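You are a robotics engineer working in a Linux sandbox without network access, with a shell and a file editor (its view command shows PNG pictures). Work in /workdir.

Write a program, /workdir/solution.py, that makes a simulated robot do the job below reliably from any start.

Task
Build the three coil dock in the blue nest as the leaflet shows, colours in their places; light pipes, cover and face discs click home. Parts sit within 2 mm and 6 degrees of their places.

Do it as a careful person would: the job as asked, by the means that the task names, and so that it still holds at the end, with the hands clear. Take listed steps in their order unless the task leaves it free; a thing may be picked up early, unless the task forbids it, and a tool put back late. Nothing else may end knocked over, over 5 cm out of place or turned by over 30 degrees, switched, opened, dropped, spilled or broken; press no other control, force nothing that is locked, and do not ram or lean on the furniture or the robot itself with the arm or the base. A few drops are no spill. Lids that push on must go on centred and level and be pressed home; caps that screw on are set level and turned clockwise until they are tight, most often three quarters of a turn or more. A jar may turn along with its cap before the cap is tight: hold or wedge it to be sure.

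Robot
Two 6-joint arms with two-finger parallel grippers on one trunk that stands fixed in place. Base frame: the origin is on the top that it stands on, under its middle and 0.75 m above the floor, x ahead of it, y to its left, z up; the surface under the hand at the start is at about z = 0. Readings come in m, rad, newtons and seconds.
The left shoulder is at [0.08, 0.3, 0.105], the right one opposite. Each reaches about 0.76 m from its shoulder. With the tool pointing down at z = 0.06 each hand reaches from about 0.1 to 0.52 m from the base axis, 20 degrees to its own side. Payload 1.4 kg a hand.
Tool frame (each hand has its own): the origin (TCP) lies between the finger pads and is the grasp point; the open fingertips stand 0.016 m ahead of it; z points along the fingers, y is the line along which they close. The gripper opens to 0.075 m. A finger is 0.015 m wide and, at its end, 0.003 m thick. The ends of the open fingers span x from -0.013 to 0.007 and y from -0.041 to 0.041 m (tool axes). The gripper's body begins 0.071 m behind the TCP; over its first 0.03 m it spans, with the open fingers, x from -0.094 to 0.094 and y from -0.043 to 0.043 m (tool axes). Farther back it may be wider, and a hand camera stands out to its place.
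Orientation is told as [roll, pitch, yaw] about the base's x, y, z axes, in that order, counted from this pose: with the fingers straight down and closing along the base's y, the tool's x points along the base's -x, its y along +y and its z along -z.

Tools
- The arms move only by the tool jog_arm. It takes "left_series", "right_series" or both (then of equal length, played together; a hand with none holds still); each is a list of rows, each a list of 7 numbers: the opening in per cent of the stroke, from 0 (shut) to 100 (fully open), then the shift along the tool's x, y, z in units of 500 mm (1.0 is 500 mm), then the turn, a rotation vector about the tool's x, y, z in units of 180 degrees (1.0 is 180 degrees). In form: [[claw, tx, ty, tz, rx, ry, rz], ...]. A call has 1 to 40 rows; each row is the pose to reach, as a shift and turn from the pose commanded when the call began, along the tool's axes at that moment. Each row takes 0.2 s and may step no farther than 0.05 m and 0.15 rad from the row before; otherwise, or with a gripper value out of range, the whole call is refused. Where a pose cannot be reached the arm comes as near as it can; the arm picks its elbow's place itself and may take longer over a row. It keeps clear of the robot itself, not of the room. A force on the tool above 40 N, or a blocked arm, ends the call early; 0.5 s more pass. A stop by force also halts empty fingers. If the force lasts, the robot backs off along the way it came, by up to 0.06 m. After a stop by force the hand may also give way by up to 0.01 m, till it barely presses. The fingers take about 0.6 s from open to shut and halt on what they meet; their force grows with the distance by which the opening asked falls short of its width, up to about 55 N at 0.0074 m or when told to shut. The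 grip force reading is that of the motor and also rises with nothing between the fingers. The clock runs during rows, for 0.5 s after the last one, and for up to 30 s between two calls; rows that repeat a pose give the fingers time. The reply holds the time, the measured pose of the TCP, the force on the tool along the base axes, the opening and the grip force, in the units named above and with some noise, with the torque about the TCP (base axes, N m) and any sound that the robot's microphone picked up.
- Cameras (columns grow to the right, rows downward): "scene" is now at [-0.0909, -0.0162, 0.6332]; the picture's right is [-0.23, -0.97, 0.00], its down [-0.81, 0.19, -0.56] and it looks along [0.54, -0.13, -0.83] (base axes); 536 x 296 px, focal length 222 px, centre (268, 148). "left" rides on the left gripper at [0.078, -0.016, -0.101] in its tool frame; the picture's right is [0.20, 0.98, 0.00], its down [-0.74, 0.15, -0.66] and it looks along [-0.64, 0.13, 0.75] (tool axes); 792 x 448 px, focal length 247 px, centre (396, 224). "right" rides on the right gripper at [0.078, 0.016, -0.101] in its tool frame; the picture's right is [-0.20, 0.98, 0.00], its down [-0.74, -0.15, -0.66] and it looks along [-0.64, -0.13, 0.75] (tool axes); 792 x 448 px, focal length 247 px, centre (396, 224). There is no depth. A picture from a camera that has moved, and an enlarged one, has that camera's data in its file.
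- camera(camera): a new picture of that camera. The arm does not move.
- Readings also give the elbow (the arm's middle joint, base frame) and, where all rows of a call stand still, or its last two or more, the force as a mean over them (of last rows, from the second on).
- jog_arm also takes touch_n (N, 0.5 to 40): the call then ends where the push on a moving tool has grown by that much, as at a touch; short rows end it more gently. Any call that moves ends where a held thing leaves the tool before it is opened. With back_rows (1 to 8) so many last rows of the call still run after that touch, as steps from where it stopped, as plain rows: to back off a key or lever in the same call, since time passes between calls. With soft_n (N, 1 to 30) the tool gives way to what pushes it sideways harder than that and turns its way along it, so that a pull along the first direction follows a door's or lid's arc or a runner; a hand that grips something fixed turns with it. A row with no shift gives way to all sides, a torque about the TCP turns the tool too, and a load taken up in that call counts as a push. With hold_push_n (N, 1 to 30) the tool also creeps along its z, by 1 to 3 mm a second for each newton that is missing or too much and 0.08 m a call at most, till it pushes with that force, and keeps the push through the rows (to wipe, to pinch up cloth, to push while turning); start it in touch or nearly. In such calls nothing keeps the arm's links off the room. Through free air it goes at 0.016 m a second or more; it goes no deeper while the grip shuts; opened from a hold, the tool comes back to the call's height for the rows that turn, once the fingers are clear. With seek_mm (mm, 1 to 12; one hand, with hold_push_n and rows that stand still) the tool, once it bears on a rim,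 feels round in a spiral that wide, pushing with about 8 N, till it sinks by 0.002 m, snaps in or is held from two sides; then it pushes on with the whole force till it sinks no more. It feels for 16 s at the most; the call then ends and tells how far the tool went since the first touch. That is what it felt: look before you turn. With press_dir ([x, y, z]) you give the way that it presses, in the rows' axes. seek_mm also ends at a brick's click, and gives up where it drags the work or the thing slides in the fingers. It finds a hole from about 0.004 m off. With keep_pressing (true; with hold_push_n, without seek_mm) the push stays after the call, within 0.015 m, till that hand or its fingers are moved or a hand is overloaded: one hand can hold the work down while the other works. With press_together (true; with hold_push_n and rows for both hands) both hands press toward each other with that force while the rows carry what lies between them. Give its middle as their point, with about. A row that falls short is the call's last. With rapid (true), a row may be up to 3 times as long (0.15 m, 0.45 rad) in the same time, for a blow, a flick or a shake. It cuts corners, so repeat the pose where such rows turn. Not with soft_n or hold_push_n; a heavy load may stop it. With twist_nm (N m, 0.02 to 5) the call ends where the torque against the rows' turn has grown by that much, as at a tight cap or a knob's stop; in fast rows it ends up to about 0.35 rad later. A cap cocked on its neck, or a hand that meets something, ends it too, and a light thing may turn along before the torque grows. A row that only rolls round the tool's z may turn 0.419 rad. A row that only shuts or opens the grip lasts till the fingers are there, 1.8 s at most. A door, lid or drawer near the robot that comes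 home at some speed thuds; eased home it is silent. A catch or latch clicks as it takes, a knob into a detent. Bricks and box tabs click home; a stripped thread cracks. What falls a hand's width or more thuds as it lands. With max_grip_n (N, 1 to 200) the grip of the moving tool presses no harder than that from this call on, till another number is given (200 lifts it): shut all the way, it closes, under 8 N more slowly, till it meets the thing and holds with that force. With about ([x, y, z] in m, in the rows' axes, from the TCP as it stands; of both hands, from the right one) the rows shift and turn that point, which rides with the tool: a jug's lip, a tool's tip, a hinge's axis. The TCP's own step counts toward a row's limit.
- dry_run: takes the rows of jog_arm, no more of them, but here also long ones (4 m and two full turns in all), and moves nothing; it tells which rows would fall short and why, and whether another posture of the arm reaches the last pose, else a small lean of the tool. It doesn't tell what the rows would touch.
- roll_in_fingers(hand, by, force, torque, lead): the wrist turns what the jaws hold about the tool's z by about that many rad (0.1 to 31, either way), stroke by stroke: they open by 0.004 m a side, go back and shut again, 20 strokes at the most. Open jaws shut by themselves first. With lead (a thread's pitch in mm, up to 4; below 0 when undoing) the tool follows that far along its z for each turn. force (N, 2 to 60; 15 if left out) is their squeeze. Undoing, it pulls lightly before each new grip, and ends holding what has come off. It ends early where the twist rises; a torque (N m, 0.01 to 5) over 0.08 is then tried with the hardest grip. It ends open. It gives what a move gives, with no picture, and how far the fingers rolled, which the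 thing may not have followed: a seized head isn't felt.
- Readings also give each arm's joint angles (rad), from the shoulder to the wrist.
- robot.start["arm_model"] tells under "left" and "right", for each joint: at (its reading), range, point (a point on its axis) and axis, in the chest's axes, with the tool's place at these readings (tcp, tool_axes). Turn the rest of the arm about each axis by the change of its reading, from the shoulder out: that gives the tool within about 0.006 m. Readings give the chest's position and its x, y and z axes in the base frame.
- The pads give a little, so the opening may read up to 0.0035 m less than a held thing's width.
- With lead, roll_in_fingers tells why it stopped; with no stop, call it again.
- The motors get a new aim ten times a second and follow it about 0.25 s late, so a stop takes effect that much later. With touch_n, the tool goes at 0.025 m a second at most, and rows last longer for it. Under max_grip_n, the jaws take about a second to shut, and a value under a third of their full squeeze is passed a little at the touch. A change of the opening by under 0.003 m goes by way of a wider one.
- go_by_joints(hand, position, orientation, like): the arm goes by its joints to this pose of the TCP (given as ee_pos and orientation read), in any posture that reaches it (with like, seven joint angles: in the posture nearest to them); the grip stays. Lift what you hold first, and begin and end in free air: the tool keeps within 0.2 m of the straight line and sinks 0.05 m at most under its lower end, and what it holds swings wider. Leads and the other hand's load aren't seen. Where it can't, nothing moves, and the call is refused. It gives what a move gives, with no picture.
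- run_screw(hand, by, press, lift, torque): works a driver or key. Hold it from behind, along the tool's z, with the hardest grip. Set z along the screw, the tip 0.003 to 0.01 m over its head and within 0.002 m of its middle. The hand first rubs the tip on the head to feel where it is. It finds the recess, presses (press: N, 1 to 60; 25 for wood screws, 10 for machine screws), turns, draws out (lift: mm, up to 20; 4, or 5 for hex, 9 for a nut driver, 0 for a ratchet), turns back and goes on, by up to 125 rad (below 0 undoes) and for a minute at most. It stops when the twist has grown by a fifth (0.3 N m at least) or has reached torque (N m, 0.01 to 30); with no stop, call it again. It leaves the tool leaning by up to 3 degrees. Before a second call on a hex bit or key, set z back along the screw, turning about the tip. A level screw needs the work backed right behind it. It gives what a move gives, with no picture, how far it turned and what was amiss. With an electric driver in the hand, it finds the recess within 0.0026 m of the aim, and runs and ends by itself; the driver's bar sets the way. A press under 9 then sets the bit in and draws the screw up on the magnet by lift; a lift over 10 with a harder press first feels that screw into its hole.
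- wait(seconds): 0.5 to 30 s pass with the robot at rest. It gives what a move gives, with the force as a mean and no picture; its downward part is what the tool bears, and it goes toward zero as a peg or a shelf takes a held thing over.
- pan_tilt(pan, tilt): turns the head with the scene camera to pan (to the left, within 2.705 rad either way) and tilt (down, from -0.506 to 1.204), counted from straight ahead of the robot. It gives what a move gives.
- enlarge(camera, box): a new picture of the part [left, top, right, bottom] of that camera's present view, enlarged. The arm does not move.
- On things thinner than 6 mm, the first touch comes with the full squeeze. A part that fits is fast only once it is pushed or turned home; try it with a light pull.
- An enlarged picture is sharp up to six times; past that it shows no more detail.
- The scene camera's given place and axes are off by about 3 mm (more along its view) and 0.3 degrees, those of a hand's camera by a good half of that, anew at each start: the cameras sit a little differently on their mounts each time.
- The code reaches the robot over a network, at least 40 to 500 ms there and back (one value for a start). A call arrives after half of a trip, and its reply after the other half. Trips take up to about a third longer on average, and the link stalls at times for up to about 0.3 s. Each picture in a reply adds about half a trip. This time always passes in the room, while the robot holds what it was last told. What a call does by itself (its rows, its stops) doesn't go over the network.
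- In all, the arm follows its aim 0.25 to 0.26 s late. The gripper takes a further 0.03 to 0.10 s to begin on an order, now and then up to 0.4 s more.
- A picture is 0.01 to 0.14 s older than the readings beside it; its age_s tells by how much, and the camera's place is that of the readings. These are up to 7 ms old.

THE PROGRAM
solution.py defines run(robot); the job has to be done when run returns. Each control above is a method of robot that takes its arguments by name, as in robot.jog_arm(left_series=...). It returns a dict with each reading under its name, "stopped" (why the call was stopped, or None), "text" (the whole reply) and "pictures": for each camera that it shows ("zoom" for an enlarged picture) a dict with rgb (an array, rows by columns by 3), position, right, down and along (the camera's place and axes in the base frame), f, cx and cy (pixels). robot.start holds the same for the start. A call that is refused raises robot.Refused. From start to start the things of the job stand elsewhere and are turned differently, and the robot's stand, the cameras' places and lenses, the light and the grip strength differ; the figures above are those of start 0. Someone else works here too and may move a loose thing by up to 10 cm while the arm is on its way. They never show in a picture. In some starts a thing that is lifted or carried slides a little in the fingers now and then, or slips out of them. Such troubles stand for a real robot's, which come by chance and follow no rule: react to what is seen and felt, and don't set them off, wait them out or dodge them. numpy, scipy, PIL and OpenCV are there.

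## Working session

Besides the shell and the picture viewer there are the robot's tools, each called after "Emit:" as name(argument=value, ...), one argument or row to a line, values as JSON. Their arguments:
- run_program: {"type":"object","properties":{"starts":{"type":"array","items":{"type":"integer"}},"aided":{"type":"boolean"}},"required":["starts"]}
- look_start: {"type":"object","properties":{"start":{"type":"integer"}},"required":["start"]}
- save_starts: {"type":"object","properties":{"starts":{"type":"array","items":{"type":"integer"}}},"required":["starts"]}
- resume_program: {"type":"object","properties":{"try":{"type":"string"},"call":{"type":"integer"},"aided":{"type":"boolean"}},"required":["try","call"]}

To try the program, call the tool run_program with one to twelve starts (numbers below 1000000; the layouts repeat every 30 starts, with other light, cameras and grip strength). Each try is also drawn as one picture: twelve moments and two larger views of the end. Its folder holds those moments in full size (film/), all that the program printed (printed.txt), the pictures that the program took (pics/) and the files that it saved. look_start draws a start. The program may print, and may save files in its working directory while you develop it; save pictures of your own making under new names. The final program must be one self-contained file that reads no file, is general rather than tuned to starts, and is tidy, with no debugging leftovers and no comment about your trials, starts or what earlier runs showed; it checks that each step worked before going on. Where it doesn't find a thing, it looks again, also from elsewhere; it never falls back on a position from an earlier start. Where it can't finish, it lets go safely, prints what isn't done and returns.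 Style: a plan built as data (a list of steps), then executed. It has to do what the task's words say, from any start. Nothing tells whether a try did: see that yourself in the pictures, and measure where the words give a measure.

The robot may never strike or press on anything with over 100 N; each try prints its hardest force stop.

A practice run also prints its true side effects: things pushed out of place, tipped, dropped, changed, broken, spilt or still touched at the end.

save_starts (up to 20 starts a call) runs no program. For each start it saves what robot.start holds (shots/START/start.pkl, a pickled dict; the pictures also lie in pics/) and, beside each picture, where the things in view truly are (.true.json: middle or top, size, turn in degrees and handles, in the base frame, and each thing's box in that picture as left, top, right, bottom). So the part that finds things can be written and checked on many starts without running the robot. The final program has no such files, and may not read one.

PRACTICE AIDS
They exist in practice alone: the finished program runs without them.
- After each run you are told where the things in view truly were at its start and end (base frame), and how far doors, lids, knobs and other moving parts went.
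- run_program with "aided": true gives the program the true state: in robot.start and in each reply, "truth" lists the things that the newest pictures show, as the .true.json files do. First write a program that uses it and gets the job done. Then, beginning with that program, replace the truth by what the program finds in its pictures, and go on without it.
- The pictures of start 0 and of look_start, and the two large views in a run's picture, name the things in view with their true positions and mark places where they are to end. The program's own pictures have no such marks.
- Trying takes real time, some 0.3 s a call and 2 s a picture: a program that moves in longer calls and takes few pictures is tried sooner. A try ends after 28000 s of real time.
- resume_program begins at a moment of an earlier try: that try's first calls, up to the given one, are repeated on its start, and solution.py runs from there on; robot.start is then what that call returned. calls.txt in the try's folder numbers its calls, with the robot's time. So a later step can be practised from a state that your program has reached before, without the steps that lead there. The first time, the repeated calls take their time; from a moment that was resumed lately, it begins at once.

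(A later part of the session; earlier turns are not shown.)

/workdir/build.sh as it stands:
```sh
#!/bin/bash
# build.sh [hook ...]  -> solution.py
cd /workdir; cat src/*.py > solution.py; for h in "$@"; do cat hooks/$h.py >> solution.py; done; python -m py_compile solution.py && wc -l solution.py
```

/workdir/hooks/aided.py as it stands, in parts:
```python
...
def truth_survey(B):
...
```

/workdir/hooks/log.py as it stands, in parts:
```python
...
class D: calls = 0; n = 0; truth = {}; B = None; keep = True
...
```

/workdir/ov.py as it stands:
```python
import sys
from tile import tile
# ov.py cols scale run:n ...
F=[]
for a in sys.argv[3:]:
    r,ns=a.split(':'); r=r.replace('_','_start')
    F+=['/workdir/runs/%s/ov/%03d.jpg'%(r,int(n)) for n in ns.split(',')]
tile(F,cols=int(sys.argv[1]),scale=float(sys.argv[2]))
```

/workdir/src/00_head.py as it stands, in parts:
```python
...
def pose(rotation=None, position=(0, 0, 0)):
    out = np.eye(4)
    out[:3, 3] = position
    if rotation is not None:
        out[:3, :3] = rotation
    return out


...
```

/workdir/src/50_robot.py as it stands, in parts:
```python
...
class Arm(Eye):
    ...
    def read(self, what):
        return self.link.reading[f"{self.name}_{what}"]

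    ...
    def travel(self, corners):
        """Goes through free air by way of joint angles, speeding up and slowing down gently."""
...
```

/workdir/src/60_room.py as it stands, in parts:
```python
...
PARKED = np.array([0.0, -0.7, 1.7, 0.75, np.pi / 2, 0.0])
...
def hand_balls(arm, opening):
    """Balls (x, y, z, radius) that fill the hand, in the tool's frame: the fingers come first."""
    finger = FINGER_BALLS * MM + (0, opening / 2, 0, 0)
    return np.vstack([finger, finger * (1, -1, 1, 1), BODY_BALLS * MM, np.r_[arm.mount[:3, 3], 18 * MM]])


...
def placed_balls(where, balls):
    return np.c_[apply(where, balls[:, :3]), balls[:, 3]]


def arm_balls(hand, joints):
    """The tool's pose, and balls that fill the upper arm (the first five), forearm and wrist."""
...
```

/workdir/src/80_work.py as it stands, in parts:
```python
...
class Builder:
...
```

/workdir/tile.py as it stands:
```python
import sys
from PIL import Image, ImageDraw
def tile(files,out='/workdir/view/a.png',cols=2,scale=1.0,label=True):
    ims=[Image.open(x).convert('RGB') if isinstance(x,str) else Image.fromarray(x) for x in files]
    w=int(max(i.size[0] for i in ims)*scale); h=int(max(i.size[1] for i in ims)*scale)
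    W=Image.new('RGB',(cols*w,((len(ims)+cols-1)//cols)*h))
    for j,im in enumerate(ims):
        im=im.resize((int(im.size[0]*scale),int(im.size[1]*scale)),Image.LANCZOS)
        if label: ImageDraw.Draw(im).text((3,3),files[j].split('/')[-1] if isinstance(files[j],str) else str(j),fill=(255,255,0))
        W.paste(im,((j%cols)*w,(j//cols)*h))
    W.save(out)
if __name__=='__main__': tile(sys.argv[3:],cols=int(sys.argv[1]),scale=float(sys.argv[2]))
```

View /workdir/view/a.png

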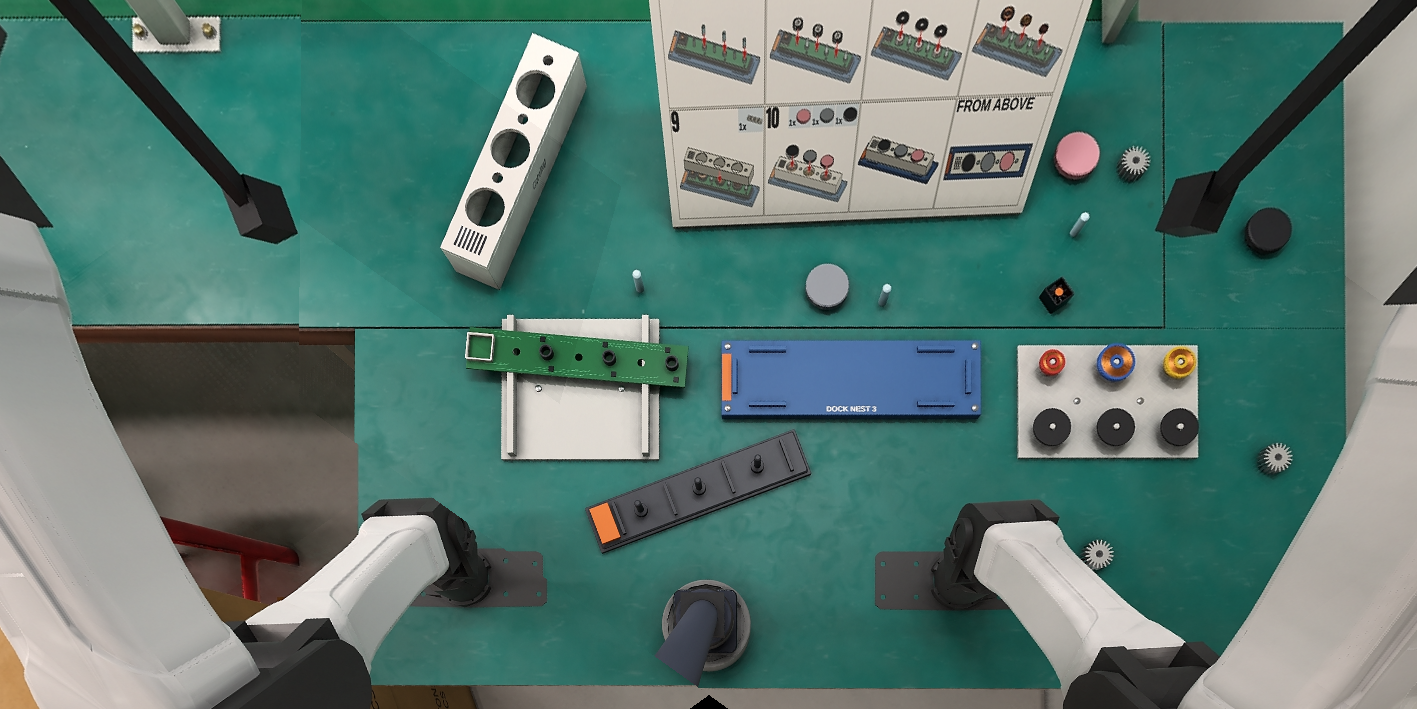

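View /workdir/view/b.png

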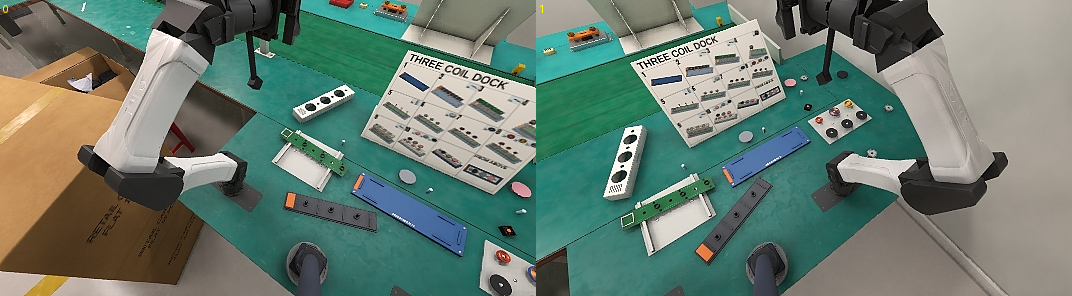

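```bash
cd /workdir && grep -h "see#" runs/011_start20/log.txt | grep -E "fan|pipe" | head -22 | cut -c1-130; grep -h "see#" runs/011_start14/log.txt | grep sink | cut -c1-130 | tail -12
```

```text
[93 147s]   see#33 right fan  OK 0.89 n=144 r(1.2 -0.8 -0.8) t(7.1 1.4 -4.8) cpu 0.2
[95 150s]   see#34 right fan  OK 0.84 n=144 r(1.3 -1.1 -0.3) t(0.6 1.0 -0.8) cpu 0.2
[97 152s]   see#35 right fan  OK 0.84 n=144 r(0.6 -1.5 -0.3) t(0.7 0.3 -0.8) cpu 0.2
[101 157s]   see#36 right fan HELD OK 0.86 n=100 r(0.4 -0.2 -0.3) t(0.3 1.2 0.1) cpu 0.2
[105 171s]   see#38 right fan HELD OK 0.24 0.90 n=104 r(-2.2 -0.7 -0.7) t(0.6 1.0 -8.6) cpu 0.2
[107 174s]   see#40 right fan HELD OK 0.94 n=105 r(0.3 0.1 -0.1) t(0.1 0.5 -0.5) cpu 0.0
[109 177s]   see#42 right fan HELD OK 0.94 n=105 r(0.1 0.1 0.0) t(0.0 0.3 -0.3) cpu 0.0
[112 182s]   see#44 right fan HELD OK 0.89 n=86 r(-2.1 -0.3 0.2) t(0.3 1.0 -1.2) cpu 0.0
[116 187s]   see#46 right fan  OK 0.93 n=116 r(-7.1 -0.7 -0.2) t(0.1 -0.9 1.5) cpu 0.2
[118 192s]   see#47 right light pipe  OK 0.91 n=82 r(0.0 0.1 -0.0) t(1.0 5.9 -1.2) cpu 0.2
[120 194s]   see#48 right light pipe  OK 0.84 n=82 r(0.1 0.2 0.0) t(0.6 0.0 -0.7) cpu 0.2
[122 197s]   see#49 right light pipe  OK 0.65 n=82 r(0.3 0.3 0.1) t(1.0 -0.8 -1.0) cpu 0.2
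[125 201s]   see#50 right light pipe HELD OK 0.86 n=27 r(0.4 0.4 0.0) t(-0.4 -0.2 -1.2) cpu 0.1
[128 208s]   see#52 right light pipe HELD OK 0.88 n=27 r(0.3 -0.0 0.0) t(0.2 -0.5 -0.9) cpu 0.0
[130 211s]   see#54 right light pipe HELD OK 0.92 n=27 r(0.1 0.2 0.0) t(0.1 -0.4 -0.6) cpu 0.0
[132 213s]   see#56 right light pipe HELD OK 0.92 n=27 r(-0.0 0.3 0.0) t(0.1 -0.3 -0.6) cpu 0.0
[140 230s]   see#58 right light pipe HELD FAIL 0.86 n=17 r(0.1 0.2 0.0) t(0.0 -0.1 -0.2) cpu 0.0
[144 235s]   see#60 right light pipe  OK 0.87 n=62 r(0.8 0.4 0.0) t(-0.0 0.3 0.5) cpu 0.2
[147 242s]   see#61 right light pipe  OK 0.91 n=81 r(0.1 -1.2 -0.2) t(6.7 -2.6 -2.2) cpu 0.2
[149 245s]   see#62 right light pipe  OK 0.88 n=82 r(0.1 -0.6 -0.1) t(1.7 0.2 -1.7) cpu 0.2
[151 247s]   see#63 right light pipe  OK 0.89 n=82 r(0.0 -0.6 0.0) t(0.3 0.2 -1.6) cpu 0.2
[155 253s]   see#64 right light pipe HELD OK 0.88 n=31 r(0.1 -0.7 -0.1) t(1.1 0.7 -1.1) cpu 0.1
[222 390s]   see#93 right heat sink  OK 0.89 n=184 r(0.1 -0.0 0.0) t(-0.2 0.7 -0.1) cpu 0.2
[224 393s]   see#94 right heat sink  OK 0.85 n=184 r(-0.0 0.0 0.1) t(-0.0 0.0 0.1) cpu 0.2
[228 399s]   see#95 right heat sink HELD OK 0.80 n=162 r(0.1 0.2 0.1) t(0.4 0.1 -0.1) cpu 0.2
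[232 420s]   see#97 right heat sink HELD OK 0.86 n=162 r(-0.1 -0.1 -0.0) t(0.3 -0.1 0.3) cpu 0.0
[234 424s]   see#99 right heat sink HELD OK 0.93 n=162 r(-0.1 -0.0 0.0) t(0.2 -0.1 0.3) cpu 0.0
[236 427s]   see#101 right heat sink HELD OK 0.93 n=162 r(-0.0 0.0 -0.0) t(0.2 -0.1 0.3) cpu 0.0
[239 438s]   see#103 right heat sink HELD OK 0.94 n=148 r(0.1 0.1 0.0) t(0.3 -0.1 0.6) cpu 0.0
[243 446s]   see#105 right heat sink  OK 0.95 n=169 r(0.2 -0.0 -0.0) t(0.4 -0.2 1.5) cpu 0.3
[246 457s]   see#106 right heat sink  OK 0.56 0.92 n=184 r(-0.2 1.0 1.9) t(10.4 -8.3 3.7) cpu 0.5
[248 459s]   see#107 right heat sink  OK 0.78 n=184 r(-0.0 0.1 -0.1) t(0.2 0.4 0.7) cpu 0.2
[250 462s]   see#108 right heat sink  OK 0.71 n=184 r(-0.2 -0.1 0.0) t(0.3 -0.3 0.3) cpu 0.2
[254 469s]   see#109 right heat sink HELD FAIL 0.39 0.38 n=171 r(8.9 -12.4 -2.4) t(-0.2 1.6 -1.4) cpu 0.3
```

```bash
cd /workdir && python ov.py 3 0.62 011_20:33,35,36,38,46,47,49,50,60 011_14:106,108,109
```

```text
(no output)
```

View /workdir/view/a.png

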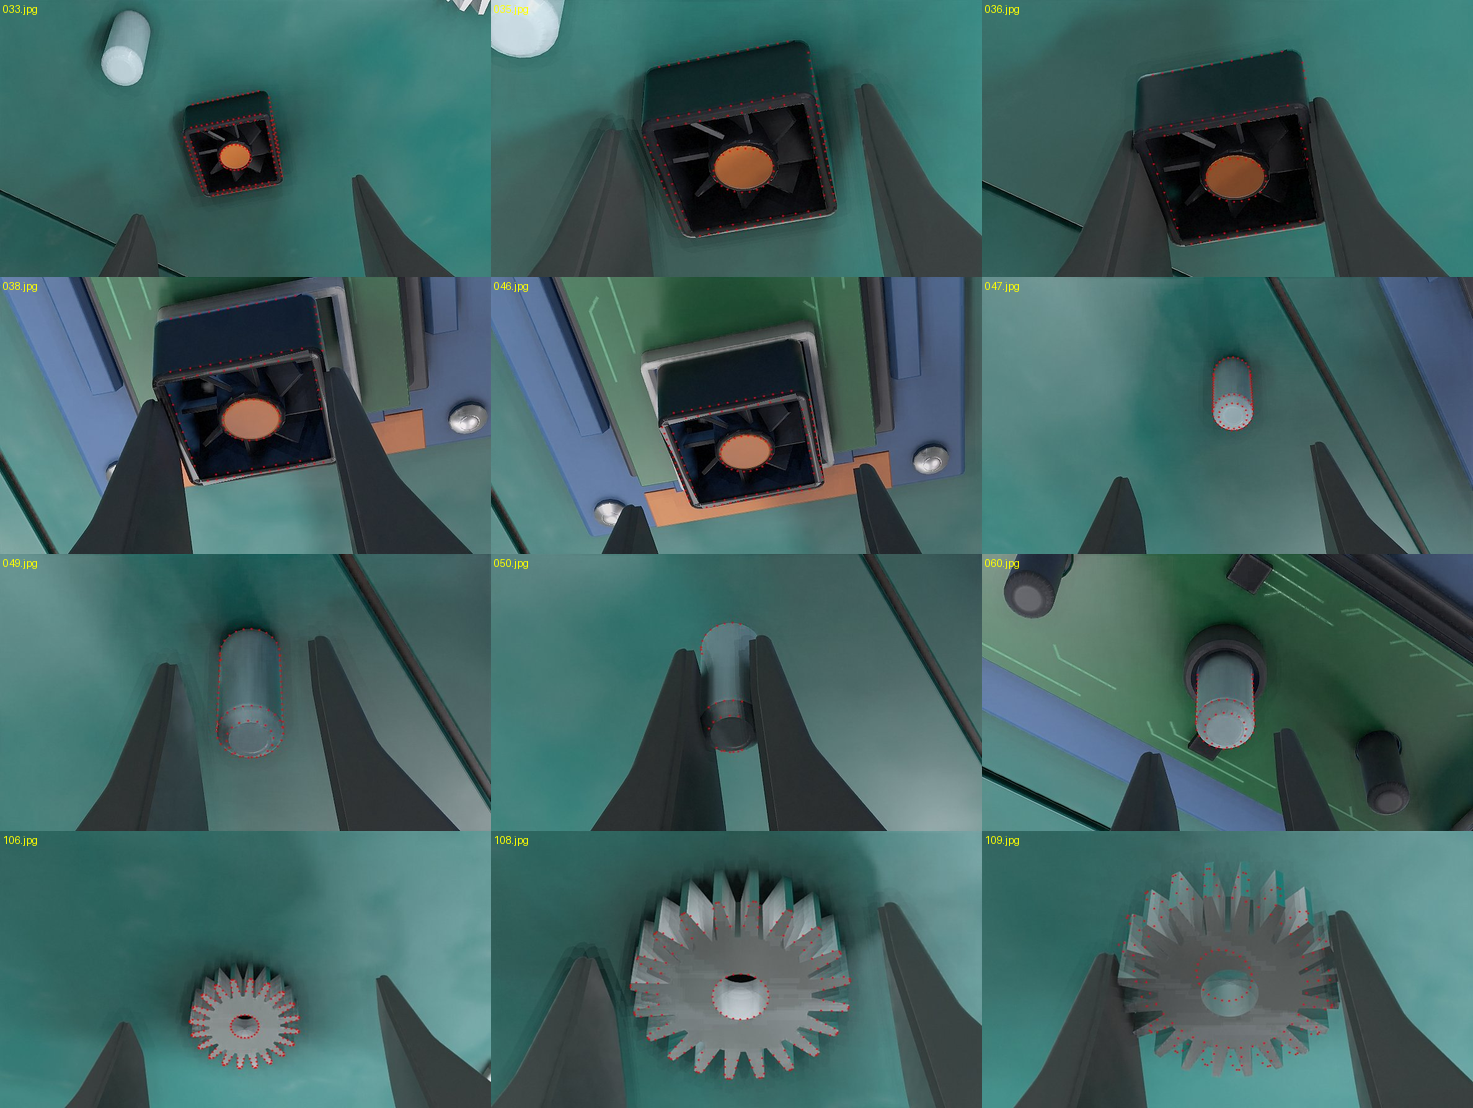

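```bash
cd /workdir && cat > /tmp/p.py <<'E'
exec(open('/workdir/dev.py').read())
eye=np.array([-.09,-.016,.633])
X,Y=np.meshgrid(np.arange(.04,.62,.01),np.arange(-.72,-.0,.01)); P=np.c_[X.ravel(),Y.ravel(),X.ravel()*0]
P=P[(np.hypot(P[:,0]-.06,P[:,1]+.3)>.1)&(np.hypot(P[:,0]-.06,P[:,1]+.3)<.6)]
class A: mount=pose(None,(.078,.016,-.101))
def hid(q):
    tool,links=arm_balls('right',np.array(q)); B=np.vstack([links,placed_balls(tool,hand_balls(A,.075))])
    d=P-eye; L=np.linalg.norm(d,axis=1,keepdims=True); d/=L; c=B[:,:3]-eye; t=d@c.T
    h=((c**2).sum(1)-t**2<B[:,3]**2)&(t>0)
    return h.any(1).mean(),B,tool
for q in [(0,-.7,1.7,.75,np.pi/2,0),(0,-.7,1.7,.75,np.pi/2,1.7),(0,-.7,1.7,.75,np.pi/2,-1.7),(0,-.9,1.7,.75,np.pi/2,0),(0,-.9,1.5,.75,np.pi/2,0),(0,-1.0,1.7,.6,np.pi/2,0),(0,-1.1,1.7,.75,np.pi/2,0),(.3,-.9,1.7,.75,np.pi/2,0),(.5,-.9,1.7,.75,np.pi/2,0),(-.2,-.9,1.7,.75,np.pi/2,0),(0,-.7,1.7,.3,np.pi/2,0),(0,-.8,1.6,.4,np.pi/2,0)]:
    h,B,t=hid(q); print(np.round(q,2),'%.3f'%h,'tool',t[:3,3].round(2),'box',(B[:,:3]-B[:,3:]).min(0).round(2),(B[:,:3]+B[:,3:]).max(0).round(2))
E
python /tmp/p.py
```

```text
[ 0.   -0.7   1.7   0.75  1.57  0.  ] 0.103 tool [ 0.31 -0.3   0.4 ] box [-0.15 -0.36  0.06] [ 0.33 -0.24  0.56]
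[ 0.   -0.7   1.7   0.75  1.57  1.7 ] 0.087 tool [ 0.32 -0.26  0.45] box [-0.15 -0.36  0.06] [ 0.34 -0.16  0.56]
[ 0.   -0.7   1.7   0.75  1.57 -1.7 ] 0.087 tool [ 0.32 -0.34  0.45] box [-0.15 -0.44  0.06] [ 0.34 -0.24  0.56]
[ 0.   -0.9   1.7   0.75  1.57  0.  ] 0.062 tool [ 0.25 -0.3   0.44] box [-0.19 -0.36  0.06] [ 0.26 -0.24  0.57]
[ 0.   -0.9   1.5   0.75  1.57  0.  ] 0.019 tool [ 0.21 -0.3   0.51] box [-0.19 -0.36  0.06] [ 0.22 -0.24  0.61]
[ 0.   -1.    1.7   0.6   1.57  0.  ] 0.030 tool [ 0.21 -0.3   0.5 ] box [-0.2  -0.36  0.06] [ 0.23 -0.24  0.58]
[ 0.   -1.1   1.7   0.75  1.57  0.  ] 0.038 tool [ 0.18 -0.3   0.47] box [-0.22 -0.36  0.06] [ 0.19 -0.24  0.56]
[ 0.3  -0.9   1.7   0.75  1.57  0.  ] 0.063 tool [ 0.24 -0.24  0.44] box [-0.18 -0.42  0.06] [ 0.27 -0.2   0.57]
[ 0.5  -0.9   1.7   0.75  1.57  0.  ] 0.073 tool [ 0.23 -0.21  0.44] box [-0.16 -0.45  0.06] [ 0.26 -0.17  0.57]
[-0.2  -0.9   1.7   0.75  1.57  0.  ] 0.074 tool [ 0.24 -0.34  0.44] box [-0.18 -0.39  0.06] [ 0.27 -0.2   0.57]
[ 0.   -0.7   1.7   0.3   1.57  0.  ] 0.087 tool [ 0.33 -0.3   0.51] box [-0.15 -0.36  0.06] [ 0.34 -0.24  0.59]
[ 0.   -0.8   1.6   0.4   1.57  0.  ] 0.046 tool [ 0.26 -0.3   0.55] box [-0.17 -0.36  0.06] [ 0.28 -0.24  0.61]
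```

```bash
cd /workdir && sed -i 's/^PARKED = .*/PARKED = np.array([0.0, -0.85, 1.5, 0.75, np.pi \/ 2, 0.0])/' src/60_room.py && cat > hooks/collect.py <<'E'
def run(robot):
    B = D.B = Builder(robot)
    for arm in B.arms: arm.travel([PARKED])
    T = truth_survey(B)
E
./build.sh log aided collect
```

```text
1524 solution.py
```

Emit:
run_program(
  starts=[30,31,32,33,34,35,36,37,38,39,40,41],
  aided=true,
)

```text
start 30: the program ran to its end; ended at 31 s after 40 calls; force stops 0; side effects: none; picture: runs/012_start30/film.png
truly, at the start (base frame, m): dock floor middle [0.237, 0.04, 0.027], turned -170.0 degrees; green circuit board middle [0.335, 0.305, 0.018], turned -90.0 degrees; small fan middle [0.49, -0.266, 0.007], turned 81.0 degrees; finned heat sink middle [0.436, 0.02, 0.005], turned -46.0 degrees; ferrite disc middle [0.237, -0.255, 0.016], turned -90.0 degrees; blue rimmed coil middle [0.313, -0.33, 0.017], turned -90.0 degrees; finned heat sink middle [0.473, -0.457, 0.005], turned 108.0 degrees; ferrite disc middle [0.237, -0.33, 0.016], turned -90.0 degrees; yellow rimmed coil middle [0.313, -0.405, 0.017], turned -90.0 degrees; finned heat sink middle [0.405, -0.208, 0.005], turned 7.0 degrees; red rimmed coil middle [0.313, -0.255, 0.017], turned -90.0 degrees; light pipe middle [0.447, -0.066, 0.012], turned -143.0 degrees; white dock cover middle [0.444, 0.26, 0.017], turned -88.0 degrees; black face disc middle [0.27, -0.515, 0.005], turned -108.0 degrees; grey face disc middle [0.142, -0.109, 0.005], turned -3.0 degrees; pink face disc middle [0.171, -0.201, 0.005], turned 85.0 degrees
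truly, at the end (base frame, m): dock floor middle [0.237, 0.04, 0.027], turned -170.0 degrees; green circuit board middle [0.335, 0.305, 0.018], turned -90.0 degrees; small fan middle [0.49, -0.266, 0.007], turned 81.0 degrees; finned heat sink middle [0.436, 0.02, 0.005], turned -46.0 degrees; ferrite disc middle [0.237, -0.255, 0.016], turned -90.0 degrees; blue rimmed coil middle [0.313, -0.33, 0.017], turned -90.0 degrees; finned heat sink middle [0.473, -0.457, 0.005], turned 108.0 degrees; ferrite disc middle [0.237, -0.33, 0.016], turned -90.0 degrees; yellow rimmed coil middle [0.313, -0.405, 0.017], turned -90.0 degrees; finned heat sink middle [0.405, -0.208, 0.005], turned 7.0 degrees; ferrite disc middle [0.237, -0.405, 0.016], turned -90.0 degrees; red rimmed coil middle [0.313, -0.255, 0.017], turned -90.0 degrees; white dock cover middle [0.444, 0.26, 0.017], turned -88.0 degrees; black face disc middle [0.27, -0.515, 0.005], turned -108.0 degrees; grey face disc middle [0.142, -0.109, 0.005], turned -3.0 degrees; pink face disc middle [0.171, -0.201, 0.005], turned 85.0 degrees

start 31: the program ran to its end; ended at 32 s after 40 calls; force stops 0; side effects: none; picture: runs/012_start31/film.png
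truly, at the start (base frame, m): dock floor middle [0.162, 0.488, 0.019], turned 148.0 degrees; green circuit board middle [0.335, 0.455, 0.018], turned -90.0 degrees; small fan middle [0.389, -0.289, 0.007], turned 170.0 degrees; finned heat sink middle [0.602, -0.262, 0.005], turned -120.0 degrees; ferrite disc middle [0.237, -0.105, 0.016], turned -90.0 degrees; blue rimmed coil middle [0.313, -0.18, 0.017], turned -90.0 degrees; finned heat sink middle [0.135, 0.025, 0.005], turned 3.0 degrees; ferrite disc middle [0.237, -0.18, 0.016], turned -90.0 degrees; yellow rimmed coil middle [0.313, -0.255, 0.017], turned -90.0 degrees; finned heat sink middle [0.169, 0.143, 0.005], turned 150.0 degrees; ferrite disc middle [0.237, -0.255, 0.016], turned -90.0 degrees; red rimmed coil middle [0.313, -0.105, 0.017], turned -90.0 degrees; light pipe middle [0.47, 0.151, 0.012], turned -180.0 degrees; white dock cover middle [0.56, 0.552, 0.017], turned 178.0 degrees; black face disc middle [0.545, -0.141, 0.005], turned -83.0 degrees; grey face disc middle [0.463, 0.274, 0.005], turned 112.0 degrees
truly, at the end (base frame, m): dock floor middle [0.162, 0.488, 0.019], turned 148.0 degrees; green circuit board middle [0.335, 0.455, 0.018], turned -90.0 degrees; small fan middle [0.389, -0.289, 0.007], turned 170.0 degrees; finned heat sink middle [0.602, -0.262, 0.005], turned -120.0 degrees; ferrite disc middle [0.237, -0.105, 0.016], turned -90.0 degrees; blue rimmed coil middle [0.313, -0.18, 0.017], turned -90.0 degrees; finned heat sink middle [0.135, 0.025, 0.005], turned 3.0 degrees; ferrite disc middle [0.237, -0.18, 0.016], turned -90.0 degrees; yellow rimmed coil middle [0.313, -0.255, 0.017], turned -90.0 degrees; finned heat sink middle [0.169, 0.143, 0.005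], turned 150.0 degrees; ferrite disc middle [0.237, -0.255, 0.016], turned -90.0 degrees; red rimmed coil middle [0.313, -0.105, 0.017], turned -90.0 degrees; light pipe middle [0.47, 0.151, 0.012], turned -180.0 degrees; white dock cover middle [0.56, 0.552, 0.017], turned 178.0 degrees; black face disc middle [0.545, -0.141, 0.005], turned -83.0 degrees; grey face disc middle [0.463, 0.274, 0.005], turned 112.0 degrees

start 32: the program ran to its end; ended at 44 s after 40 calls; force stops 0; side effects: none; picture: runs/012_start32/film.png
truly, at the start (base frame, m): dock floor middle [0.189, 0.357, 0.027], turned 73.0 degrees; green circuit board middle [0.316, 0.407, 0.018], turned -91.0 degrees; small fan middle [0.518, -0.355, 0.007], turned -173.0 degrees; finned heat sink middle [0.522, -0.214, 0.005], turned -32.0 degrees; ferrite disc middle [0.237, -0.155, 0.016], turned -90.0 degrees; blue rimmed coil middle [0.313, -0.23, 0.017], turned -90.0 degrees; finned heat sink middle [0.471, 0.048, 0.005], turned 113.0 degrees; ferrite disc middle [0.237, -0.23, 0.016], turned -90.0 degrees; yellow rimmed coil middle [0.313, -0.305, 0.017], turned -90.0 degrees; finned heat sink middle [0.39, 0.108, 0.005], turned 7.0 degrees; ferrite disc middle [0.237, -0.305, 0.016], turned -90.0 degrees; red rimmed coil middle [0.313, -0.155, 0.017], turned -90.0 degrees; white dock cover middle [0.5, 0.494, 0.017], turned -91.0 degrees; black face disc middle [0.432, -0.08, 0.005], turned 21.0 degrees; grey face disc middle [0.151, -0.203, 0.005], turned 32.0 degrees; pink face disc middle [0.408, -0.462, 0.005], turned 160.0 degrees
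truly, at the end (base frame, m): dock floor middle [0.189, 0.357, 0.027], turned 73.0 degrees; green circuit board middle [0.316, 0.407, 0.018], turned -91.0 degrees; small fan middle [0.518, -0.355, 0.007], turned -173.0 degrees; finned heat sink middle [0.522, -0.214, 0.005], turned -32.0 degrees; ferrite disc middle [0.237, -0.155, 0.016], turned -90.0 degrees; blue rimmed coil middle [0.313, -0.23, 0.017], turned -90.0 degrees; finned heat sink middle [0.471, 0.048, 0.005], turned 113.0 degrees; ferrite disc middle [0.237, -0.23, 0.016], turned -90.0 degrees; yellow rimmed coil middle [0.313, -0.305, 0.017], turned -90.0 degrees; finned heat sink middle [0.39, 0.108, 0.005], turned 7.0 degrees; ferrite disc middle [0.237, -0.305, 0.016], turned -90.0 degrees; red rimmed coil middle [0.313, -0.155, 0.017], turned -90.0 degrees; white dock cover middle [0.5, 0.494, 0.017], turned -91.0 degrees; black face disc middle [0.432, -0.08, 0.005], turned 21.0 degrees; grey face disc middle [0.151, -0.203, 0.005], turned 32.0 degrees; pink face disc middle [0.408, -0.462, 0.005], turned 160.0 degrees

start 33: the program crashed; ended at 9 s after 2 calls; force stops 0; side effects: none; picture: runs/012_start33/film.png
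truly, at the start (base frame, m): dock floor middle [0.225, 0.195, 0.026], turned 87.0 degrees; green circuit board middle [0.307, 0.457, 0.018], turned -89.0 degrees; small fan middle [0.417, -0.328, 0.007], turned 52.0 degrees; finned heat sink middle [0.415, 0.104, 0.005], turned 119.0 degrees; ferrite disc middle [0.237, -0.105, 0.016], turned -90.0 degrees; blue rimmed coil middle [0.313, -0.18, 0.017], turned -90.0 degrees; finned heat sink middle [0.069, -0.103, 0.005], turned 4.0 degrees; ferrite disc middle [0.237, -0.18, 0.016], turned -90.0 degrees; yellow rimmed coil middle [0.313, -0.255, 0.017], turned -90.0 degrees; finned heat sink middle [0.478, -0.363, 0.005], turned -1.0 degrees; ferrite disc middle [0.237, -0.255, 0.016], turned -90.0 degrees; red rimmed coil middle [0.313, -0.105, 0.017], turned -90.0 degrees; light pipe middle [0.412, -0.067, 0.012], turned -4.0 degrees; light pipe middle [0.416, 0.325, 0.012], turned -171.0 degrees; light pipe middle [0.404, 0.16, 0.012], turned 4.0 degrees; white dock cover middle [0.526, 0.517, 0.017], turned -103.0 degrees
truly, at the end (base frame, m): dock floor middle [0.225, 0.195, 0.026], turned 87.0 degrees; green circuit board middle [0.307, 0.457, 0.018], turned -89.0 degrees; small fan middle [0.417, -0.328, 0.007], turned 52.0 degrees; finned heat sink middle [0.415, 0.104, 0.005], turned 119.0 degrees; ferrite disc middle [0.237, -0.105, 0.016], turned -90.0 degrees; blue rimmed coil middle [0.313, -0.18, 0.017], turned -90.0 degrees; finned heat sink middle [0.069, -0.103, 0.005], turned 4.0 degrees; ferrite disc middle [0.237, -0.18, 0.016], turned -90.0 degrees; yellow rimmed coil middle [0.313, -0.255, 0.017], turned -90.0 degrees; finned heat sink middle [0.478, -0.363, 0.005], turned -1.0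 degrees; ferrite disc middle [0.237, -0.255, 0.016], turned -90.0 degrees; red rimmed coil middle [0.313, -0.105, 0.017], turned -90.0 degrees; light pipe middle [0.412, -0.067, 0.012], turned -4.0 degrees; light pipe middle [0.416, 0.325, 0.012], turned -171.0 degrees; light pipe middle [0.404, 0.16, 0.012], turned 4.0 degrees; white dock cover middle [0.526, 0.517, 0.017], turned -103.0 degrees
Traceback (most recent call last):
  File "solution.py", line 1523, in run
    for arm in B.arms: arm.travel([PARKED])
                       ~~~~~~~~~~^^^^^^^^^^
  File "solution.py", line 981, in travel
    raise Trouble(f"the {self.name} arm was stopped on its way: {reply['stopped']}")
<run_path>.Trouble: the left arm was stopped on its way: None

start 34: the program ran to its end; ended at 28 s after 40 calls; force stops 0; side effects: none; picture: runs/012_start34/film.png
truly, at the start (base frame, m): dock floor middle [0.155, 0.459, 0.025], turned 177.0 degrees; green circuit board middle [0.335, 0.555, 0.018], turned -90.0 degrees; small fan middle [0.432, -0.134, 0.007], turned -80.0 degrees; finned heat sink middle [0.427, 0.043, 0.005], turned 161.0 degrees; ferrite disc middle [0.237, -0.005, 0.016], turned -90.0 degrees; blue rimmed coil middle [0.313, -0.08, 0.017], turned -90.0 degrees; finned heat sink middle [0.461, -0.027, 0.005], turned -107.0 degrees; ferrite disc middle [0.237, -0.08, 0.016], turned -91.0 degrees; yellow rimmed coil middle [0.313, -0.155, 0.017], turned -90.0 degrees; finned heat sink middle [0.421, -0.234, 0.005], turned 81.0 degrees; ferrite disc middle [0.237, -0.155, 0.016], turned -90.0 degrees; red rimmed coil middle [0.313, -0.005, 0.017], turned -90.0 degrees; light pipe middle [0.437, 0.243, 0.012], turned 27.0 degrees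; light pipe middle [0.288, 0.393, 0.012], turned -35.0 degrees; light pipe middle [0.478, 0.182, 0.012], turned 97.0 degrees; white dock cover middle [0.433, 0.551, 0.017], turned -94.0 degrees
truly, at the end (base frame, m): dock floor middle [0.155, 0.459, 0.025], turned 177.0 degrees; green circuit board middle [0.335, 0.555, 0.018], turned -90.0 degrees; small fan middle [0.432, -0.134, 0.007], turned -80.0 degrees; finned heat sink middle [0.427, 0.043, 0.005], turned 161.0 degrees; ferrite disc middle [0.237, -0.005, 0.016], turned -90.0 degrees; blue rimmed coil middle [0.313, -0.08, 0.017], turned -90.0 degrees; finned heat sink middle [0.461, -0.027, 0.005], turned -107.0 degrees; ferrite disc middle [0.237, -0.08, 0.016], turned -91.0 degrees; yellow rimmed coil middle [0.313, -0.155, 0.017], turned -90.0 degrees; finned heat sink middle [0.421, -0.234, 0.005], turned 81.0 degrees; ferrite disc middle [0.237, -0.155, 0.016], turned -90.0 degrees; red rimmed coil middle [0.313, -0.005, 0.017], turned -90.0 degrees; light pipe middle [0.437, 0.243, 0.012], turned 27.0 degrees; light pipe middle [0.288, 0.393, 0.012], turned -35.0 degrees; light pipe middle [0.478, 0.182, 0.012], turned 97.0 degrees; white dock cover middle [0.433, 0.551, 0.017], turned -94.0 degrees

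start 35: the program ran to its end; ended at 30 s after 40 calls; force stops 0; side effects: none; picture: runs/012_start35/film.png
truly, at the start (base frame, m): dock floor middle [0.268, 0.015, 0.029], turned -77.0 degrees; green circuit board middle [0.335, 0.305, 0.018], turned -90.0 degrees; small fan middle [0.583, -0.339, 0.007], turned -19.0 degrees; finned heat sink middle [0.449, -0.143, 0.005], turned 4.0 degrees; ferrite disc middle [0.237, -0.255, 0.016], turned -90.0 degrees; blue rimmed coil middle [0.313, -0.33, 0.017], turned -90.0 degrees; finned heat sink middle [0.159, -0.474, 0.005], turned 110.0 degrees; ferrite disc middle [0.237, -0.33, 0.016], turned -90.0 degrees; yellow rimmed coil middle [0.313, -0.405, 0.017], turned -90.0 degrees; finned heat sink middle [0.377, -0.517, 0.005], turned -119.0 degrees; red rimmed coil middle [0.313, -0.255, 0.017], turned -90.0 degrees; light pipe middle [0.397, 0.049, 0.012], turned -31.0 degrees; light pipe middle [0.424, 0.107, 0.012], turned -158.0 degrees; white dock cover middle [0.468, 0.319, 0.017], turned -95.0 degrees; black face disc middle [0.131, -0.231, 0.005], turned -93.0 degrees; grey face disc middle [0.466, -0.309, 0.005], turned 11.0 degrees
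truly, at the end (base frame, m): dock floor middle [0.268, 0.015, 0.029], turned -77.0 degrees; green circuit board middle [0.335, 0.305, 0.018], turned -90.0 degrees; small fan middle [0.583, -0.339, 0.007], turned -19.0 degrees; finned heat sink middle [0.449, -0.143, 0.005], turned 4.0 degrees; ferrite disc middle [0.237, -0.255, 0.016], turned -90.0 degrees; blue rimmed coil middle [0.313, -0.33, 0.017], turned -90.0 degrees; finned heat sink middle [0.159, -0.474, 0.005], turned 110.0 degrees; ferrite disc middle [0.237, -0.33, 0.016], turned -90.0 degrees; yellow rimmed coil middle [0.313, -0.405, 0.017], turned -90.0 degrees; finned heat sink middle [0.377, -0.517, 0.005], turned -119.0 degrees; ferrite disc middle [0.237, -0.405, 0.016], turned -90.0 degrees; red rimmed coil middle [0.313, -0.255, 0.017], turned -90.0 degrees; light pipe middle [0.397, 0.049, 0.012], turned -31.0 degrees; light pipe middle [0.424, 0.107, 0.012], turned -158.0 degrees; white dock cover middle [0.468, 0.319, 0.017], turned -95.0 degrees; black face disc middle [0.131, -0.231, 0.005], turned -93.0 degrees

start 36: the program ran to its end; ended at 25 s after 40 calls; force stops 0; side effects: none; picture: runs/012_start36/film.png
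truly, at the start (base frame, m): dock floor middle [0.236, 0.26, 0.024], turned 134.0 degrees; green circuit board middle [0.335, 0.555, 0.018], turned -90.0 degrees; small fan middle [0.476, 0.011, 0.007], turned 162.0 degrees; finned heat sink middle [0.178, 0.206, 0.005], turned -70.0 degrees; ferrite disc middle [0.237, -0.005, 0.016], turned -90.0 degrees; blue rimmed coil middle [0.313, -0.08, 0.017], turned -90.0 degrees; finned heat sink middle [0.079, 0.155, 0.005], turned 169.0 degrees; ferrite disc middle [0.237, -0.08, 0.016], turned -90.0 degrees; yellow rimmed coil middle [0.313, -0.155, 0.017], turned -90.0 degrees; finned heat sink middle [0.124, 0.026, 0.005], turned -1.0 degrees; ferrite disc middle [0.237, -0.156, 0.016], turned -85.0 degrees; red rimmed coil middle [0.313, -0.005, 0.017], turned -90.0 degrees; light pipe middle [0.415, 0.03, 0.012], turned -80.0 degrees; light pipe middle [0.391, -0.07, 0.012], turned -147.0 degrees; light pipe middle [0.555, 0.008, 0.012], turned 8.0 degrees; white dock cover middle [0.459, 0.573, 0.017], turned -88.0 degrees
truly, at the end (base frame, m): dock floor middle [0.236, 0.26, 0.024], turned 134.0 degrees; green circuit board middle [0.335, 0.555, 0.018], turned -90.0 degrees; small fan middle [0.476, 0.011, 0.007], turned 162.0 degrees; finned heat sink middle [0.178, 0.206, 0.005], turned -70.0 degrees; ferrite disc middle [0.237, -0.005, 0.016], turned -90.0 degrees; blue rimmed coil middle [0.313, -0.08, 0.017], turned -90.0 degrees; finned heat sink middle [0.079, 0.155, 0.005], turned 169.0 degrees; ferrite disc middle [0.237, -0.08, 0.016], turned -90.0 degrees; yellow rimmed coil middle [0.313, -0.155, 0.017], turned -90.0 degrees; finned heat sink middle [0.124, 0.026, 0.005], turned -1.0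 degrees; ferrite disc middle [0.237, -0.156, 0.016], turned -85.0 degrees; red rimmed coil middle [0.313, -0.005, 0.017], turned -90.0 degrees; light pipe middle [0.415, 0.03, 0.012], turned -80.0 degrees; light pipe middle [0.555, 0.008, 0.012], turned 8.0 degrees; white dock cover middle [0.459, 0.573, 0.017], turned -88.0 degrees; black face disc middle [0.316, -0.29, 0.005], turned -165.0 degrees

start 37: the program ran to its end; ended at 24 s after 26 calls; force stops 0; side effects: none; picture: runs/012_start37/film.png
truly, at the start (base frame, m): dock floor middle [0.22, 0.379, 0.027], turned 97.0 degrees; green circuit board middle [0.333, 0.554, 0.018], turned -89.0 degrees; small fan middle [0.157, -0.22, 0.007], turned 27.0 degrees; finned heat sink middle [0.539, -0.028, 0.005], turned -88.0 degrees; ferrite disc middle [0.237, -0.005, 0.016], turned -90.0 degrees; blue rimmed coil middle [0.313, -0.08, 0.017], turned -90.0 degrees; finned heat sink middle [0.451, 0.328, 0.005], turned 111.0 degrees; ferrite disc middle [0.237, -0.08, 0.016], turned -90.0 degrees; yellow rimmed coil middle [0.313, -0.155, 0.017], turned -90.0 degrees; finned heat sink middle [0.414, -0.088, 0.005], turned 134.0 degrees; ferrite disc middle [0.237, -0.155, 0.016], turned -90.0 degrees; red rimmed coil middle [0.313, -0.005, 0.017], turned -90.0 degrees; light pipe middle [0.441, 0.205, 0.012], turned 24.0 degrees; light pipe middle [0.443, 0.088, 0.012], turned -176.0 degrees; white dock cover middle [0.447, 0.554, 0.017], turned 97.0 degrees; black face disc middle [0.287, -0.293, 0.005], turned -13.0 degrees
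truly, at the end (base frame, m): dock floor middle [0.22, 0.379, 0.027], turned 97.0 degrees; green circuit board middle [0.333, 0.554, 0.018], turned -89.0 degrees; small fan middle [0.157, -0.22, 0.007], turned 27.0 degrees; finned heat sink middle [0.539, -0.028, 0.005], turned -88.0 degrees; ferrite disc middle [0.237, -0.005, 0.016], turned -90.0 degrees; blue rimmed coil middle [0.313, -0.08, 0.017], turned -90.0 degrees; finned heat sink middle [0.451, 0.328, 0.005], turned 111.0 degrees; ferrite disc middle [0.237, -0.08, 0.016], turned -90.0 degrees; yellow rimmed coil middle [0.313, -0.155, 0.017], turned -90.0 degrees; finned heat sink middle [0.414, -0.088, 0.005], turned 134.0 degrees; ferrite disc middle [0.237, -0.155, 0.016], turned -90.0 degrees; red rimmed coil middle [0.313, -0.005, 0.017], turned -90.0 degrees; light pipe middle [0.213, 0.22, 0.012], turned 139.0 degrees; light pipe middle [0.441, 0.205, 0.012], turned 24.0 degrees; light pipe middle [0.443, 0.088, 0.012], turned -176.0 degrees; white dock cover middle [0.447, 0.554, 0.017], turned 97.0 degrees

start 38: the program ran to its end; ended at 25 s after 40 calls; force stops 0; side effects: none; picture: runs/012_start38/film.png
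truly, at the start (base frame, m): dock floor middle [0.234, 0.206, 0.03], turned 82.0 degrees; green circuit board middle [0.335, 0.255, 0.018], turned -90.0 degrees; finned heat sink middle [0.39, -0.101, 0.005], turned -71.0 degrees; ferrite disc middle [0.237, -0.305, 0.016], turned -90.0 degrees; blue rimmed coil middle [0.313, -0.38, 0.017], turned -90.0 degrees; finned heat sink middle [0.136, -0.52, 0.005], turned 74.0 degrees; ferrite disc middle [0.237, -0.38, 0.016], turned -90.0 degrees; yellow rimmed coil middle [0.313, -0.455, 0.017], turned -90.0 degrees; finned heat sink middle [0.471, -0.19, 0.005], turned -6.0 degrees; red rimmed coil middle [0.313, -0.305, 0.017], turned -90.0 degrees; light pipe middle [0.504, 0.256, 0.012], turned 62.0 degrees; light pipe middle [0.426, -0.233, 0.012], turned -56.0 degrees; white dock cover middle [0.437, 0.237, 0.017], turned 94.0 degrees; black face disc middle [0.446, -0.308, 0.005], turned -38.0 degrees; grey face disc middle [0.427, -0.022, 0.005], turned 102.0 degrees; pink face disc middle [0.155, -0.257, 0.005], turned -131.0 degrees
truly, at the end (base frame, m): dock floor middle [0.234, 0.206, 0.03], turned 82.0 degrees; green circuit board middle [0.335, 0.255, 0.018], turned -90.0 degrees; small fan middle [0.166, -0.375, 0.007], turned 10.0 degrees; finned heat sink middle [0.39, -0.101, 0.005], turned -71.0 degrees; ferrite disc middle [0.237, -0.305, 0.016], turned -90.0 degrees; blue rimmed coil middle [0.313, -0.38, 0.017], turned -90.0 degrees; finned heat sink middle [0.136, -0.52, 0.005], turned 74.0 degrees; ferrite disc middle [0.237, -0.38, 0.016], turned -90.0 degrees; yellow rimmed coil middle [0.313, -0.455, 0.017], turned -90.0 degrees; finned heat sink middle [0.471, -0.19, 0.005],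 turned -6.0 degrees; ferrite disc middle [0.237, -0.455, 0.016], turned -90.0 degrees; red rimmed coil middle [0.313, -0.305, 0.017], turned -90.0 degrees; light pipe middle [0.504, 0.256, 0.012], turned 62.0 degrees; white dock cover middle [0.437, 0.237, 0.017], turned 94.0 degrees; black face disc middle [0.446, -0.308, 0.005], turned -38.0 degrees; grey face disc middle [0.427, -0.022, 0.005], turned 102.0 degrees

start 39: the program ran to its end; ended at 28 s after 40 calls; force stops 0; side effects: none; picture: runs/012_start39/film.png
truly, at the start (base frame, m): dock floor middle [0.169, 0.558, 0.024], turned 55.0 degrees; green circuit board middle [0.314, 0.556, 0.018], turned -89.0 degrees; small fan middle [0.171, -0.065, 0.007], turned 3.0 degrees; finned heat sink middle [0.364, -0.239, 0.005], turned 9.0 degrees; ferrite disc middle [0.237, -0.005, 0.016], turned -90.0 degrees; blue rimmed coil middle [0.313, -0.08, 0.017], turned -90.0 degrees; finned heat sink middle [0.203, 0.207, 0.005], turned -94.0 degrees; ferrite disc middle [0.237, -0.08, 0.016], turned -90.0 degrees; yellow rimmed coil middle [0.313, -0.155, 0.017], turned -90.0 degrees; finned heat sink middle [0.092, -0.059, 0.005], turned 44.0 degrees; ferrite disc middle [0.237, -0.155, 0.016], turned -90.0 degrees; red rimmed coil middle [0.313, -0.005, 0.017], turned -90.0 degrees; light pipe middle [0.395, 0.021, 0.012], turned -6.0 degrees; white dock cover middle [0.441, 0.513, 0.017], turned -90.0 degrees; black face disc middle [0.461, 0.004, 0.005], turned -152.0 degrees; grey face disc middle [0.592, 0.018, 0.005], turned 48.0 degrees
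truly, at the end (base frame, m): green circuit board middle [0.314, 0.556, 0.018], turned -89.0 degrees; small fan middle [0.171, -0.065, 0.007], turned 3.0 degrees; finned heat sink middle [0.364, -0.239, 0.005], turned 9.0 degrees; ferrite disc middle [0.237, -0.005, 0.016], turned -90.0 degrees; blue rimmed coil middle [0.313, -0.08, 0.017], turned -90.0 degrees; finned heat sink middle [0.203, 0.207, 0.005], turned -94.0 degrees; ferrite disc middle [0.237, -0.08, 0.016], turned -90.0 degrees; yellow rimmed coil middle [0.313, -0.155, 0.017], turned -90.0 degrees; finned heat sink middle [0.092, -0.059, 0.005], turned 44.0 degrees; ferrite disc middle [0.237, -0.155, 0.016], turned -90.0 degrees; red rimmed coil middle [0.313, -0.005, 0.017], turned -90.0 degrees; light pipe middle [0.395, 0.021, 0.012], turned -6.0 degrees; white dock cover middle [0.441, 0.513, 0.017], turned -90.0 degrees; black face disc middle [0.461, 0.004, 0.005], turned -152.0 degrees; grey face disc middle [0.592, 0.018, 0.005], turned 48.0 degrees; pink face disc middle [0.443, -0.289, 0.005], turned -60.0 degrees

start 40: the program ran to its end; ended at 25 s after 26 calls; force stops 0; side effects: none; picture: runs/012_start40/film.png
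truly, at the start (base frame, m): dock floor middle [0.181, 0.112, 0.022], turned 52.0 degrees; green circuit board middle [0.335, 0.355, 0.018], turned -90.0 degrees; ferrite disc middle [0.237, -0.205, 0.016], turned -90.0 degrees; blue rimmed coil middle [0.313, -0.28, 0.017], turned -90.0 degrees; finned heat sink middle [0.441, -0.422, 0.005], turned -17.0 degrees; ferrite disc middle [0.237, -0.28, 0.016], turned -90.0 degrees; yellow rimmed coil middle [0.313, -0.355, 0.017], turned -90.0 degrees; finned heat sink middle [0.427, -0.028, 0.005], turned -166.0 degrees; ferrite disc middle [0.237, -0.355, 0.016], turned -90.0 degrees; red rimmed coil middle [0.313, -0.205, 0.017], turned -90.0 degrees; light pipe middle [0.472, 0.202, 0.012], turned 93.0 degrees; light pipe middle [0.386, -0.154, 0.012], turned -107.0 degrees; light pipe middle [0.449, 0.166, 0.012], turned -178.0 degrees; white dock cover middle [0.43, 0.381, 0.017], turned -85.0 degrees; black face disc middle [0.351, -0.5, 0.005], turned 2.0 degrees; grey face disc middle [0.135, -0.169, 0.005], turned 137.0 degrees
truly, at the end (base frame, m): dock floor middle [0.181, 0.112, 0.022], turned 52.0 degrees; green circuit board middle [0.335, 0.355, 0.018], turned -90.0 degrees; finned heat sink middle [0.546, -0.427, 0.005], turned -27.0 degrees; ferrite disc middle [0.237, -0.205, 0.016], turned -90.0 degrees; blue rimmed coil middle [0.313, -0.28, 0.017], turned -90.0 degrees; finned heat sink middle [0.441, -0.422, 0.005], turned -17.0 degrees; ferrite disc middle [0.237, -0.28, 0.016], turned -90.0 degrees; yellow rimmed coil middle [0.313, -0.355, 0.017], turned -90.0 degrees; finned heat sink middle [0.427, -0.028, 0.005], turned -166.0 degrees; ferrite disc middle [0.237, -0.355, 0.016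], turned -90.0 degrees; red rimmed coil middle [0.313, -0.205, 0.017], turned -90.0 degrees; light pipe middle [0.472, 0.202, 0.012], turned 93.0 degrees; light pipe middle [0.449, 0.166, 0.012], turned -178.0 degrees; white dock cover middle [0.43, 0.381, 0.017], turned -85.0 degrees; black face disc middle [0.351, -0.5, 0.005], turned 2.0 degrees; grey face disc middle [0.135, -0.169, 0.005], turned 137.0 degrees

start 41: the program ran to its end; ended at 48 s after 41 calls; force stops 0; side effects: none; picture: runs/012_start41/film.png
truly, at the start (base frame, m): dock floor middle [0.188, 0.158, 0.024], turned 109.0 degrees; green circuit board middle [0.325, 0.256, 0.018], turned -86.0 degrees; small fan middle [0.199, -0.61, 0.007], turned -57.0 degrees; finned heat sink middle [0.573, -0.341, 0.005], turned -70.0 degrees; ferrite disc middle [0.237, -0.305, 0.016], turned -90.0 degrees; blue rimmed coil middle [0.313, -0.38, 0.017], turned -90.0 degrees; finned heat sink middle [0.38, -0.523, 0.005], turned -172.0 degrees; ferrite disc middle [0.237, -0.38, 0.016], turned -90.0 degrees; yellow rimmed coil middle [0.313, -0.455, 0.017], turned -90.0 degrees; finned heat sink middle [0.317, -0.517, 0.005], turned 140.0 degrees; ferrite disc middle [0.237, -0.455, 0.016], turned -90.0 degrees; red rimmed coil middle [0.313, -0.305, 0.017], turned -90.0 degrees; light pipe middle [0.399, -0.244, 0.012], turned -44.0 degrees; light pipe middle [0.377, -0.145, 0.012], turned 62.0 degrees; light pipe middle [0.458, -0.084, 0.012], turned -180.0 degrees; white dock cover middle [0.565, 0.313, 0.017], turned -115.0 degrees
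truly, at the end (base frame, m): dock floor middle [0.188, 0.158, 0.024], turned 109.0 degrees; green circuit board middle [0.325, 0.256, 0.018], turned -86.0 degrees; small fan middle [0.199, -0.61, 0.007], turned -57.0 degrees; finned heat sink middle [0.573, -0.341, 0.005], turned -70.0 degrees; ferrite disc middle [0.237, -0.305, 0.016], turned -90.0 degrees; blue rimmed coil middle [0.313, -0.38, 0.017], turned -90.0 degrees; finned heat sink middle [0.38, -0.523, 0.005], turned -172.0 degrees; ferrite disc middle [0.237, -0.38, 0.016], turned -90.0 degrees; yellow rimmed coil middle [0.313, -0.455, 0.017], turned -90.0 degrees; finned heat sink middle [0.317, -0.517, 0.005], turned 140.0 degrees; ferrite disc middle [0.237, -0.455, 0.016], turned -90.0 degrees; red rimmed coil middle [0.313, -0.305, 0.017], turned -90.0 degrees; white dock cover middle [0.565, 0.313, 0.017], turned -115.0 degrees; black face disc middle [0.523, -0.525, 0.005], turned 137.0 degrees; grey face disc middle [0.117, -0.076, 0.005], turned -146.0 degrees; pink face disc middle [0.448, -0.325, 0.005], turned 52.0 degrees
```

```bash
cd /workdir && cat runs/012_start33/log.txt | cut -c1-400; grep -h '!!' runs/012_start*/log.txt | cut -c1-250 | head; cat runs/012_start33/calls.txt | cut -c1-300; sed -n 1,3p runs/012_start34/log.txt | cut -c1-300
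```

```text
[2 7s]   !! jog_arm None ["left hand out of reach, approached as far as the arm can: row 37 (row 37: the arm can't take that pose from this posture; short by 0.006 m and 0.017 rad)"]
[2 7s]   move left n=38  at [239.5 303.6 497.4] err [ 13.    3.6 -10.6] dq [-179   27   11    9 -168   12] mv [ -184 -1271   250  -683  -163     5] F [ 0.  0. -1.] w 75.0
[2 7s]   !! jog_arm None ["left hand out of reach, approached as far as the arm can: row 37 (row 37: the arm can't take that pose from this posture; short by 0.006 m and 0.017 rad)"]
1 0.8 s go_by_joints
2 8.8 s jog_arm
[2 7s]   move left n=39  at [214.5 298.7 511.5] err [-12.   -1.3   3.4] dq [ 3133   384    51  3072    16 -3142] mv [ 3127  -915   302  2368    23 -3150] F [ 0.  0. -0.] w 75.0
[4 15s]   move right n=38  at [ 214.9 -304.3  511. ] err [-11.6  -4.3   2.9] dq [3143  381   55 3071  -23 3126] mv [3137 -916  284 2389  -18 3118] F [-1. -1. -1.] w 75.0
```

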